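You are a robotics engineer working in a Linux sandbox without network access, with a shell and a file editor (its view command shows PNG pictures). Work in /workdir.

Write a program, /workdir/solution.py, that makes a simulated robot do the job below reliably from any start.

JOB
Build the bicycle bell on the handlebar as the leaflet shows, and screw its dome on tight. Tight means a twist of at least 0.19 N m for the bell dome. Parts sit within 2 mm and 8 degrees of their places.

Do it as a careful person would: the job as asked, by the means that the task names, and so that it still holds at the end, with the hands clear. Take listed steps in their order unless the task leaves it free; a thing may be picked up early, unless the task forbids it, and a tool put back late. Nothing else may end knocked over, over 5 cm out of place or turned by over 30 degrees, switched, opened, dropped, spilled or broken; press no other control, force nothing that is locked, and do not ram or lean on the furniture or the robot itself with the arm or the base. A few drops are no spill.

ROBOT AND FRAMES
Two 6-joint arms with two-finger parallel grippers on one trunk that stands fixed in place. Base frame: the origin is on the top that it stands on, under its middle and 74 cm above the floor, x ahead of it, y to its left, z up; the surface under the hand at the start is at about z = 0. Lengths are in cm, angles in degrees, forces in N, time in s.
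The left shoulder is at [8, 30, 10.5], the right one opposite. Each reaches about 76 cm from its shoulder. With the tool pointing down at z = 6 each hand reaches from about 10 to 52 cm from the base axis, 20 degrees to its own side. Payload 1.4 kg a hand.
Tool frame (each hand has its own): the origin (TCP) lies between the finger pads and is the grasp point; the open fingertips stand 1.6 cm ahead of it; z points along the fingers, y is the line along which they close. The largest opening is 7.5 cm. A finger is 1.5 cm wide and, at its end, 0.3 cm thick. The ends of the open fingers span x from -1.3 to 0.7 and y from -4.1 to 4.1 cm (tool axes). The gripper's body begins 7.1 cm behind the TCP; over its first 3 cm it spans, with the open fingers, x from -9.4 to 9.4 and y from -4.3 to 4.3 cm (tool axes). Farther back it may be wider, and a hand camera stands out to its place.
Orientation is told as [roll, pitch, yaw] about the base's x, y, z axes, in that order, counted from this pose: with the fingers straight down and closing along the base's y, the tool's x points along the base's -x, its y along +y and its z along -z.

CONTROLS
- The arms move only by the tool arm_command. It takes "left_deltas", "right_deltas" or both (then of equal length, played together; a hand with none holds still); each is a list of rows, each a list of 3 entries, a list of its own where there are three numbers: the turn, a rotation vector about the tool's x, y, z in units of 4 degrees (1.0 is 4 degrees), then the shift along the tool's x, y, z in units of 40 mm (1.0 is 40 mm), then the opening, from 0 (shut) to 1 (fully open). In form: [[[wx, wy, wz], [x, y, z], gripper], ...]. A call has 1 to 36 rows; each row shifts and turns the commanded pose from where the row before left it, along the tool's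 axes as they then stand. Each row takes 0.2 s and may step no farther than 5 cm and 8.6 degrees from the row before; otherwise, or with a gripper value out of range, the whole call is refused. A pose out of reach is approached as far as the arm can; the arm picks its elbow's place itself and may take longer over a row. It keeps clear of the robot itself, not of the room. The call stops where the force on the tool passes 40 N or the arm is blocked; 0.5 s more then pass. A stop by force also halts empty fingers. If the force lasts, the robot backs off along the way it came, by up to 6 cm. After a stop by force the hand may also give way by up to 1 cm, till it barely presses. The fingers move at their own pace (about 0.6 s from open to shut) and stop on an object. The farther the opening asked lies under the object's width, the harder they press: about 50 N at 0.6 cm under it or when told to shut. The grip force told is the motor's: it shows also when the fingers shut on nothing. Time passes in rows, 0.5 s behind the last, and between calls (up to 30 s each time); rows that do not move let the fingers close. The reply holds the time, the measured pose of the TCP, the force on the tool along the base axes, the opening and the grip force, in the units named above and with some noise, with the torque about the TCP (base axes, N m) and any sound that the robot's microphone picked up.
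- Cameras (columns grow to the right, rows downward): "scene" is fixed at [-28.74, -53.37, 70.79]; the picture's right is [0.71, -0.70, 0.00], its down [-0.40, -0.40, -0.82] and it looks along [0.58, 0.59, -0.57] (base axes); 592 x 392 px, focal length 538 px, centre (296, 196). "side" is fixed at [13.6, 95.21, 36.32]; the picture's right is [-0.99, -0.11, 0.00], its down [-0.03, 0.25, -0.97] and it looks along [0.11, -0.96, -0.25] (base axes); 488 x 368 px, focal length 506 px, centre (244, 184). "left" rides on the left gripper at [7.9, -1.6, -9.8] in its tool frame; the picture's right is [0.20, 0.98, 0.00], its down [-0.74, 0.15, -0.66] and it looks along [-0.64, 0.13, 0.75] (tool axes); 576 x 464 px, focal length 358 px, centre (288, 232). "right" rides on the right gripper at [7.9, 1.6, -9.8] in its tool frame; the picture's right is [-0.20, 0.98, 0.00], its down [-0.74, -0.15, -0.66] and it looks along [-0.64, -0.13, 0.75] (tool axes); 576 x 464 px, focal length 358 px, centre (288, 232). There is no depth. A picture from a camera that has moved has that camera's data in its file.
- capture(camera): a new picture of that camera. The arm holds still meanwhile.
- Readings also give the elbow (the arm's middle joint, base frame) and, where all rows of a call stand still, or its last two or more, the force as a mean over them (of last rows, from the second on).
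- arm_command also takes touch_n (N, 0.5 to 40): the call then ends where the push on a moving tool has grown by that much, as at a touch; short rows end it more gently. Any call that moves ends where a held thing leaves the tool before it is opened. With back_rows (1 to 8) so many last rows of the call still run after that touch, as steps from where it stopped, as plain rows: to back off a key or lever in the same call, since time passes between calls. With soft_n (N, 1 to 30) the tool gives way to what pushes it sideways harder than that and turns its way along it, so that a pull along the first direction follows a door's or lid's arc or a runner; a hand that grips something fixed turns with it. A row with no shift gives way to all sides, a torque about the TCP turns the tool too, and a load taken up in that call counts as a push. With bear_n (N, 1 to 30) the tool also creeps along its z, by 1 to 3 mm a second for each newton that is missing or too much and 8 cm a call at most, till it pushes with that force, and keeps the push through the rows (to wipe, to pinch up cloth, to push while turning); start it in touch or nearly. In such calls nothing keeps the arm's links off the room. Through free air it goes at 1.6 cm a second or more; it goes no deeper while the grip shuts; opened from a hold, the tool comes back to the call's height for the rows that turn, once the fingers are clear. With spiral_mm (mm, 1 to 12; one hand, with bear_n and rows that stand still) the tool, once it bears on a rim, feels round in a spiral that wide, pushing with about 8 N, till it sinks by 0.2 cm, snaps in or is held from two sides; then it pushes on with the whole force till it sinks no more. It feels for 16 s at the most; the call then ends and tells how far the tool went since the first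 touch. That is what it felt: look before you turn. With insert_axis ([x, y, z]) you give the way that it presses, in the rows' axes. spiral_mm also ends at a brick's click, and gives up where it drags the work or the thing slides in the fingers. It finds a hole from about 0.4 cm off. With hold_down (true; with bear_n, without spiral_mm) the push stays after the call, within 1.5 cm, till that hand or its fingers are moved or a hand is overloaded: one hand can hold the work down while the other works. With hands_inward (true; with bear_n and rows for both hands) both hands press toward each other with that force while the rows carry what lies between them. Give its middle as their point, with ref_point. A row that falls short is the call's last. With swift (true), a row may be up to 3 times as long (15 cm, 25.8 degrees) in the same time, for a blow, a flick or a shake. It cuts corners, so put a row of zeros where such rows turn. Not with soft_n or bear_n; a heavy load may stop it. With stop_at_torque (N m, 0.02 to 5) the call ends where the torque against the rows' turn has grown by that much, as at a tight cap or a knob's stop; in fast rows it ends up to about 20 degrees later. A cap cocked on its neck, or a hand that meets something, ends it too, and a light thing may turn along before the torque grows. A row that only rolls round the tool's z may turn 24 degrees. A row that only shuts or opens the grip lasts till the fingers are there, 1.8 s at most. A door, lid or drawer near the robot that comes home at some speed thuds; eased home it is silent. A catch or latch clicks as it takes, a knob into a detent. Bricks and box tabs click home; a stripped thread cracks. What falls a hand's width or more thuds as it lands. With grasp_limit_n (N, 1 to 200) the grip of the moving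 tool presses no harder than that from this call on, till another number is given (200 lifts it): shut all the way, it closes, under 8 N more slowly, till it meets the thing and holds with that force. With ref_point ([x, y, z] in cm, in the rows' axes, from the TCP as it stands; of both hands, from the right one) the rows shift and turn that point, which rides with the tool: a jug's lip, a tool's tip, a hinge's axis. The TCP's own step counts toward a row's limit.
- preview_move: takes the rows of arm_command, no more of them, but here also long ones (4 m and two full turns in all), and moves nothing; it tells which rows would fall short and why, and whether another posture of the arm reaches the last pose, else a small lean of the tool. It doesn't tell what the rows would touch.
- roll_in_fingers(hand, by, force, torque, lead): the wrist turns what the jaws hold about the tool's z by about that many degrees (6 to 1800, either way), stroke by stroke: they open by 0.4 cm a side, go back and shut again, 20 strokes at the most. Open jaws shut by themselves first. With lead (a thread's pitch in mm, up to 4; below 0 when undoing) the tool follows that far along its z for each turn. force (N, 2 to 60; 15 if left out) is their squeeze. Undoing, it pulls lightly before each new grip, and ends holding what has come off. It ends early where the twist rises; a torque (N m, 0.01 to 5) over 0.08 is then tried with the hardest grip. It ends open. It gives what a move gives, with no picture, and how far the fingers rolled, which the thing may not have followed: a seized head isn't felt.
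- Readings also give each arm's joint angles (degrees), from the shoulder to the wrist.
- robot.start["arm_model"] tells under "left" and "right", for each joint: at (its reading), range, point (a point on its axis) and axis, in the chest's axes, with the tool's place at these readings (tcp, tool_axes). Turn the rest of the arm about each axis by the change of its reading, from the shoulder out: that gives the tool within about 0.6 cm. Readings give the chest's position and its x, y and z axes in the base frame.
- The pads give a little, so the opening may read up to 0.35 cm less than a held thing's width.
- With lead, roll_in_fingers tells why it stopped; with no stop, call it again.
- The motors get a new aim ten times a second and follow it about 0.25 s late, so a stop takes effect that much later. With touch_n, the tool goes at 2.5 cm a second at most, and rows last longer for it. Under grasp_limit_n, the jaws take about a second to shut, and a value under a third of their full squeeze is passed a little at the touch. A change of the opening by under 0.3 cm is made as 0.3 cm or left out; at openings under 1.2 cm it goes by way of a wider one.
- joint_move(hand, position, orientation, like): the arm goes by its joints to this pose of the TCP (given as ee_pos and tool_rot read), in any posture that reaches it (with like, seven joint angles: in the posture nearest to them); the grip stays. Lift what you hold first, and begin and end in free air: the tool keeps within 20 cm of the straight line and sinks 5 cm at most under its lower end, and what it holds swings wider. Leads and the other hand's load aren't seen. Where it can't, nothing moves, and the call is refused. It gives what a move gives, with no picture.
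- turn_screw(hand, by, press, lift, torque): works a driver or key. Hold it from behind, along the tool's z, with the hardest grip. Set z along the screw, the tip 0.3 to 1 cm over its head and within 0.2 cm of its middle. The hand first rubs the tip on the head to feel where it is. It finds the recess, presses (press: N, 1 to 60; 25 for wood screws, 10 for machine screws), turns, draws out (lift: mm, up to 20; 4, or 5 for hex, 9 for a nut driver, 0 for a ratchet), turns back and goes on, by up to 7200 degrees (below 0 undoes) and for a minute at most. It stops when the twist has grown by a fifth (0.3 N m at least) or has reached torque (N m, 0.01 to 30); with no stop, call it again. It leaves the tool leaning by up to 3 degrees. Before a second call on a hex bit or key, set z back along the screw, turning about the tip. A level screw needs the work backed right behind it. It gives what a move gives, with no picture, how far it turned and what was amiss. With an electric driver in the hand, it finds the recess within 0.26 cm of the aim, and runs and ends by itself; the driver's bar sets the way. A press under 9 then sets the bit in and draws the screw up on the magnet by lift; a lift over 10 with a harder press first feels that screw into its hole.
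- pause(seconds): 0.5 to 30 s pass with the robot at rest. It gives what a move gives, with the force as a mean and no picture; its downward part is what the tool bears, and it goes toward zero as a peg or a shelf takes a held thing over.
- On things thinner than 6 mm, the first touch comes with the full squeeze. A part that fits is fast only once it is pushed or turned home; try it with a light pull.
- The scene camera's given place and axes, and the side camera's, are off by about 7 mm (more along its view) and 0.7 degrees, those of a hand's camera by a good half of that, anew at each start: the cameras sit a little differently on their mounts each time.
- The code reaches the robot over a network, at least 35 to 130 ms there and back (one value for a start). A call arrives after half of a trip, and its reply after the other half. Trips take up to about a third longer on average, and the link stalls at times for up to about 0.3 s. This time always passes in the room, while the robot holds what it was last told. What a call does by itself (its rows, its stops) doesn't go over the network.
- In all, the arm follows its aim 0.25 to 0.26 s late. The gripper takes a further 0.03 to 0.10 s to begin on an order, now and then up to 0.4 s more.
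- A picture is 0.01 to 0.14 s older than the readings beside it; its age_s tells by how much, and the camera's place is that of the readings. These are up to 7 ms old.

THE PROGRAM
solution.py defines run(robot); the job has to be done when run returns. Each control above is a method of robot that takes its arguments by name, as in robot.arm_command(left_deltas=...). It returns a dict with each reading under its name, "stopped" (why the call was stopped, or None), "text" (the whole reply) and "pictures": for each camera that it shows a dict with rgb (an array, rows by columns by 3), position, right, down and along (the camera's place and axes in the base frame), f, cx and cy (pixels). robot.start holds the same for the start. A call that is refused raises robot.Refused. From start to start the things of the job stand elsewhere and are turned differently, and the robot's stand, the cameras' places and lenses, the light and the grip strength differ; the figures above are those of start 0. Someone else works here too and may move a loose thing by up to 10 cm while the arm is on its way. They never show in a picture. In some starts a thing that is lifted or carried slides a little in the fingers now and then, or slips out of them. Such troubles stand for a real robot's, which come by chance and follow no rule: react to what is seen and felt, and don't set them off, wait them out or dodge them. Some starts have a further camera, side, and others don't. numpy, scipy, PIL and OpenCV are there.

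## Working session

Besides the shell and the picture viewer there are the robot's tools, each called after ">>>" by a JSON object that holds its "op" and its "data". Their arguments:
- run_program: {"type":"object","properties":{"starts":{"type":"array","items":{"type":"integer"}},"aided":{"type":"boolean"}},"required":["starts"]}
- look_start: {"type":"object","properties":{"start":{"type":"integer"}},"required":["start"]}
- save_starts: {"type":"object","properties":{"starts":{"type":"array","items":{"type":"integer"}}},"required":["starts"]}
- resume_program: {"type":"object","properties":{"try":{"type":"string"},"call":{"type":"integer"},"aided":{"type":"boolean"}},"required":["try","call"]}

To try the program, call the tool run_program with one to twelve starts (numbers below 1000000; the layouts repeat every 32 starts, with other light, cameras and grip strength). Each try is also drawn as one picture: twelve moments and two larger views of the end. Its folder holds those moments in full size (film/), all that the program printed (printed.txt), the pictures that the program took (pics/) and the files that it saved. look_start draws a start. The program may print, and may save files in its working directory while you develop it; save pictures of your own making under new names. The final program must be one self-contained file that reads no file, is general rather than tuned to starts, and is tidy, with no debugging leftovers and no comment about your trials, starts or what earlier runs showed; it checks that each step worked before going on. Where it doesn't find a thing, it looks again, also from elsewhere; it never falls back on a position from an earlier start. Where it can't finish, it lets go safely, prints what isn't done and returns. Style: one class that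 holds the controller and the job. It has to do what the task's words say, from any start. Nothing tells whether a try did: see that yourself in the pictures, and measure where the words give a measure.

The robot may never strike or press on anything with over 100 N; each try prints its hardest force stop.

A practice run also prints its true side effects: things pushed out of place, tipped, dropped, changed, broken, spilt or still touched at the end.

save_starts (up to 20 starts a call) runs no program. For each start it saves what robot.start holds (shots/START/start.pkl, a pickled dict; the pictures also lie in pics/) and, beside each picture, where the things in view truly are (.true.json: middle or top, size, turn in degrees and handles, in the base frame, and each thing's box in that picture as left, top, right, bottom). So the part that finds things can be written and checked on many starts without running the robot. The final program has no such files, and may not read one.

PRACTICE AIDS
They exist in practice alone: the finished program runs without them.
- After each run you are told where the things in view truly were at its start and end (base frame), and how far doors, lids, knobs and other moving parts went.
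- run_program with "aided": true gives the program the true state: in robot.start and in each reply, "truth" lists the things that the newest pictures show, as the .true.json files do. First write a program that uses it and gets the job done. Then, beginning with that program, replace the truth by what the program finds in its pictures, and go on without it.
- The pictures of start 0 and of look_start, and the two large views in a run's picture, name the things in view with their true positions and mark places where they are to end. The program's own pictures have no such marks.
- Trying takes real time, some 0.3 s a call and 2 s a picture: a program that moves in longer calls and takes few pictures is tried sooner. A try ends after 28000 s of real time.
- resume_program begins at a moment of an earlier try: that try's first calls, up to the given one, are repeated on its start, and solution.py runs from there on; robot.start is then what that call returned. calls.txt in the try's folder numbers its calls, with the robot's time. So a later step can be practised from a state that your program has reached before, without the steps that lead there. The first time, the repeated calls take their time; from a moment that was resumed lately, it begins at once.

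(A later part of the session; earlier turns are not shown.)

View /tmp/g0.png

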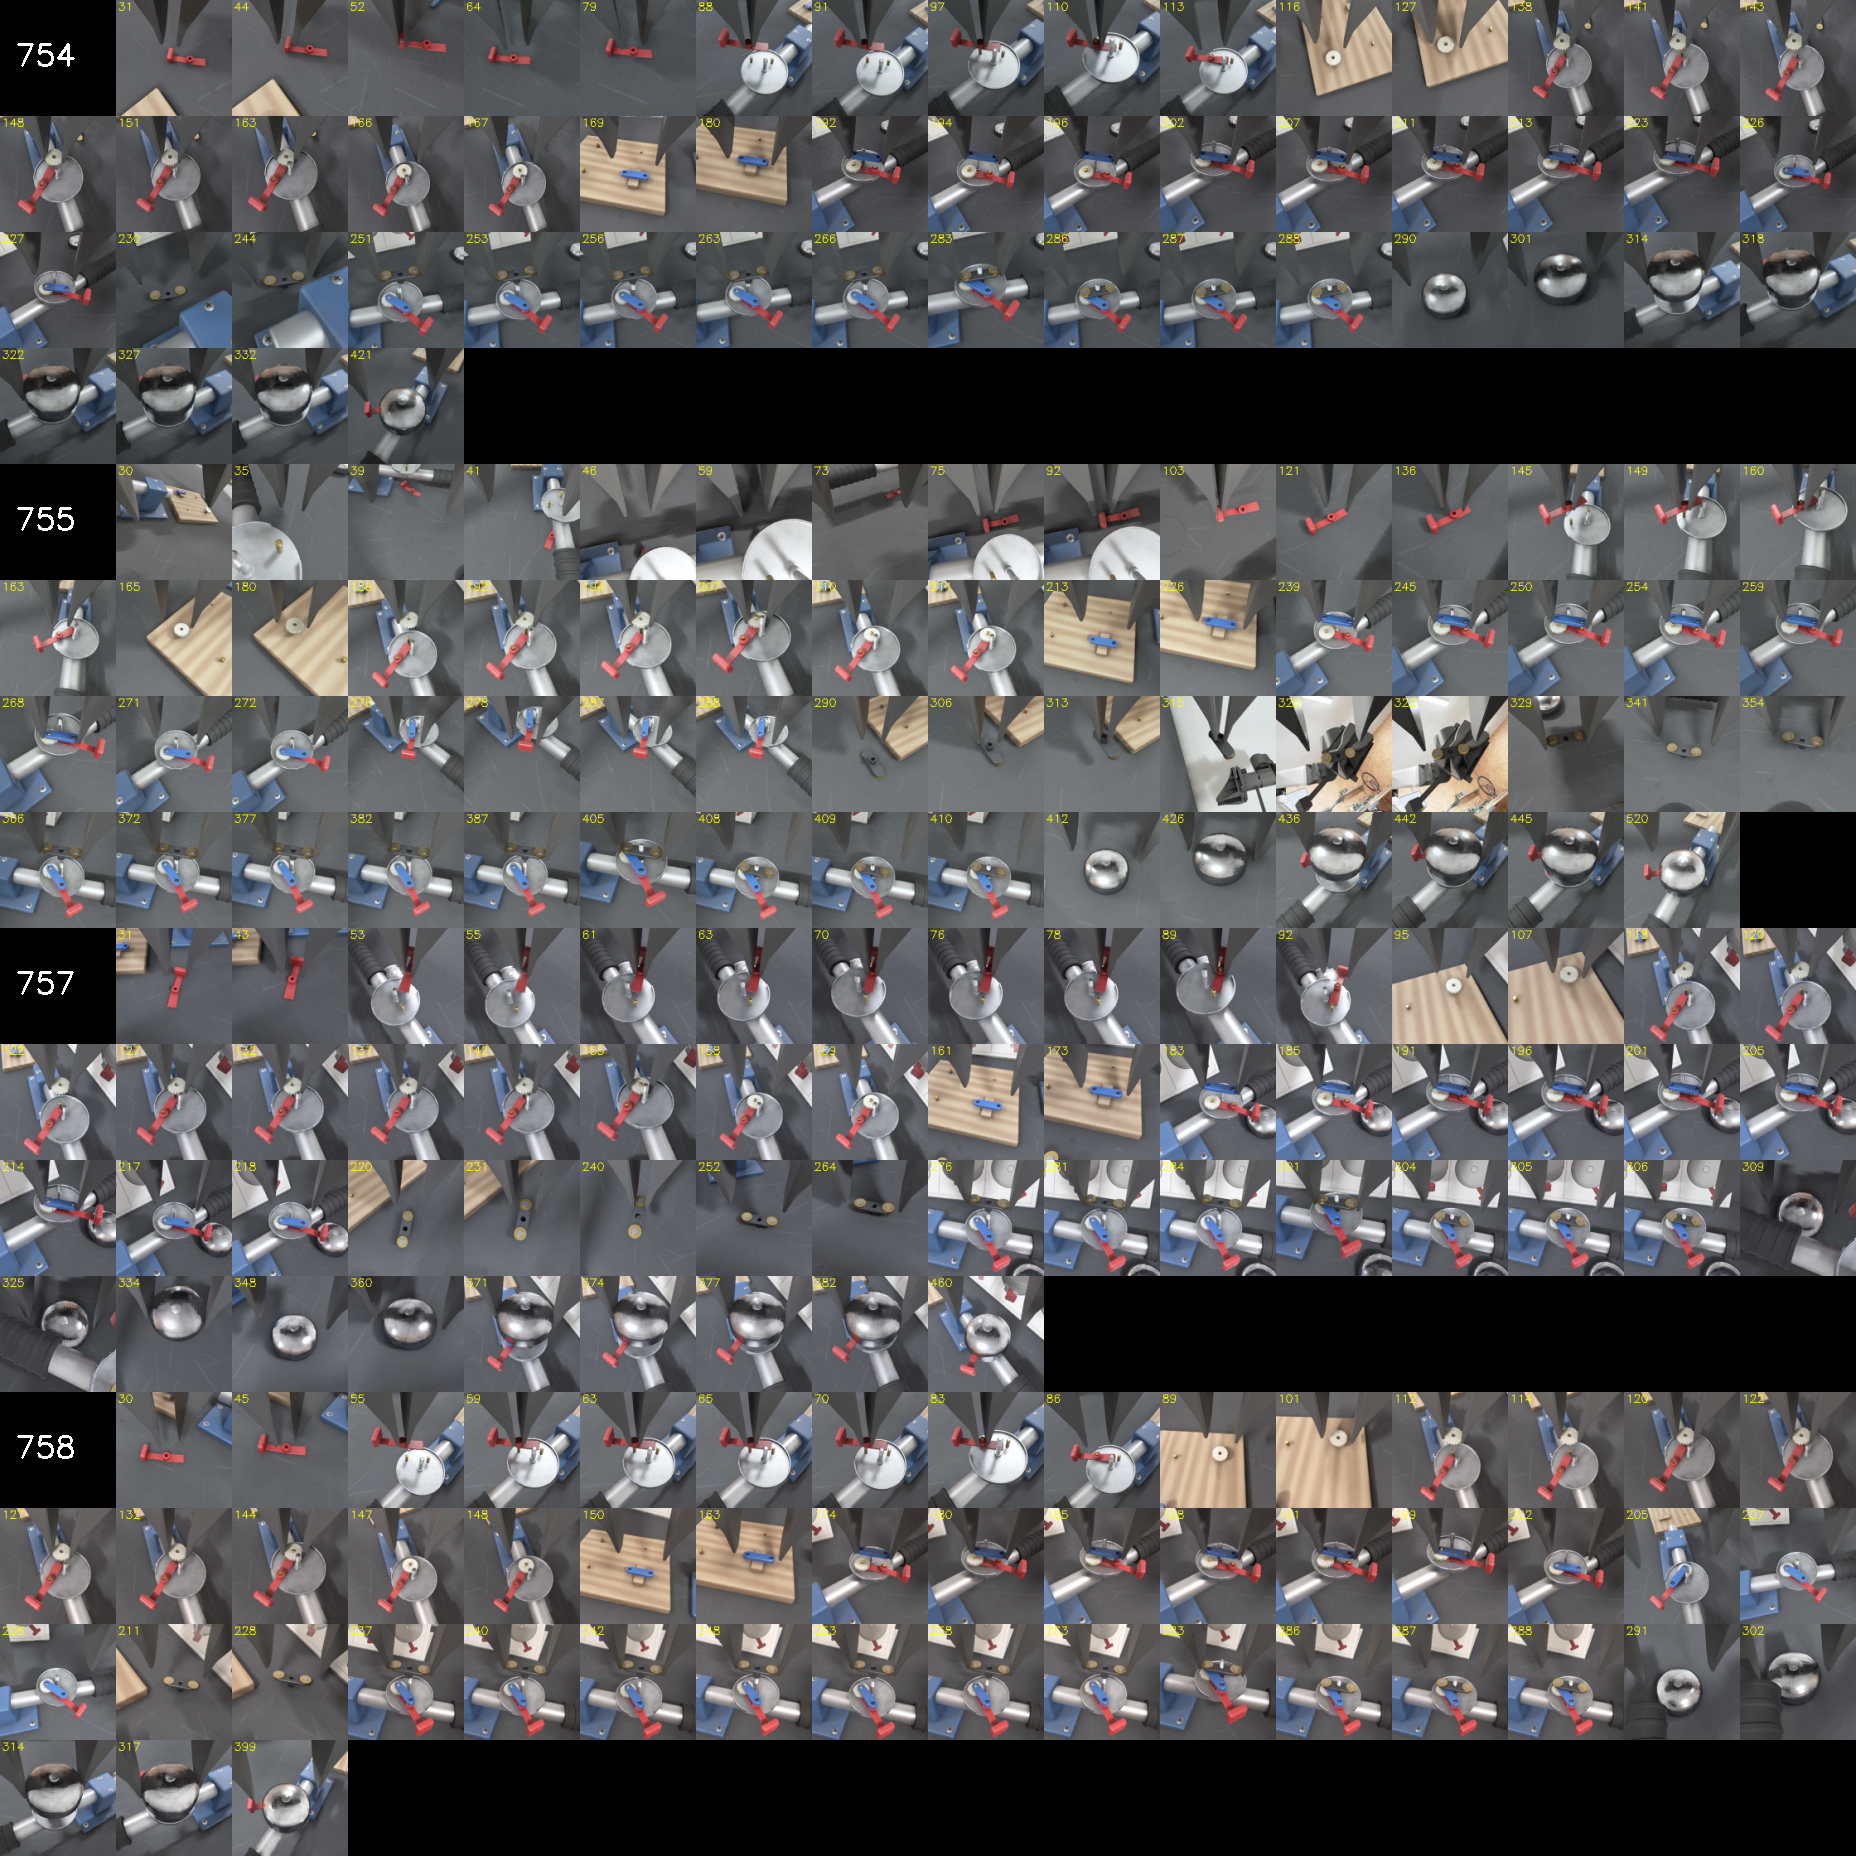

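View /tmp/g1.png

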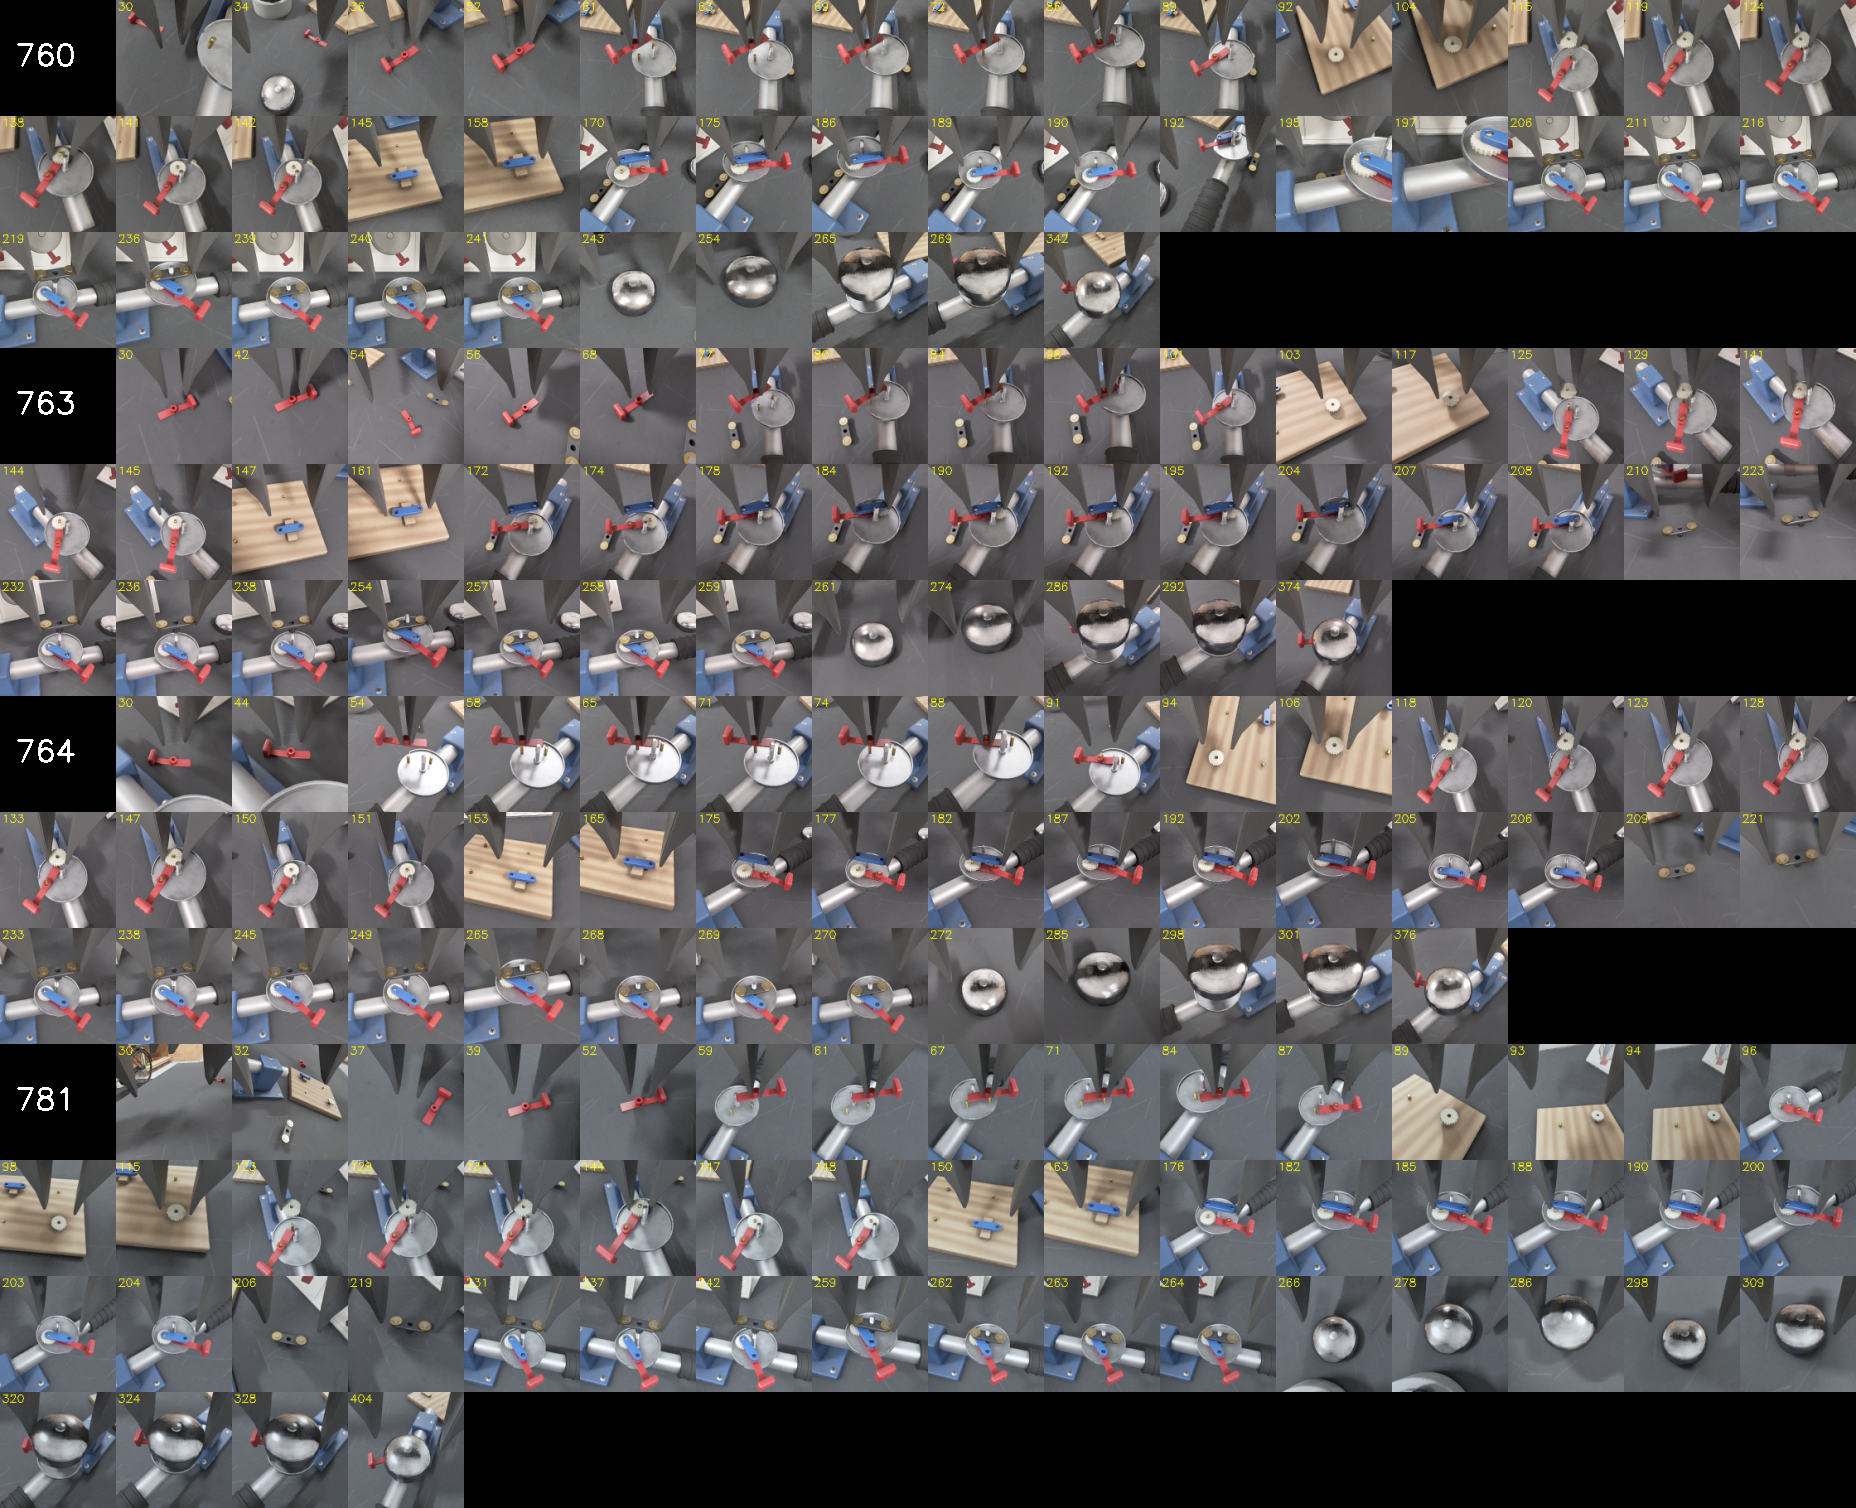

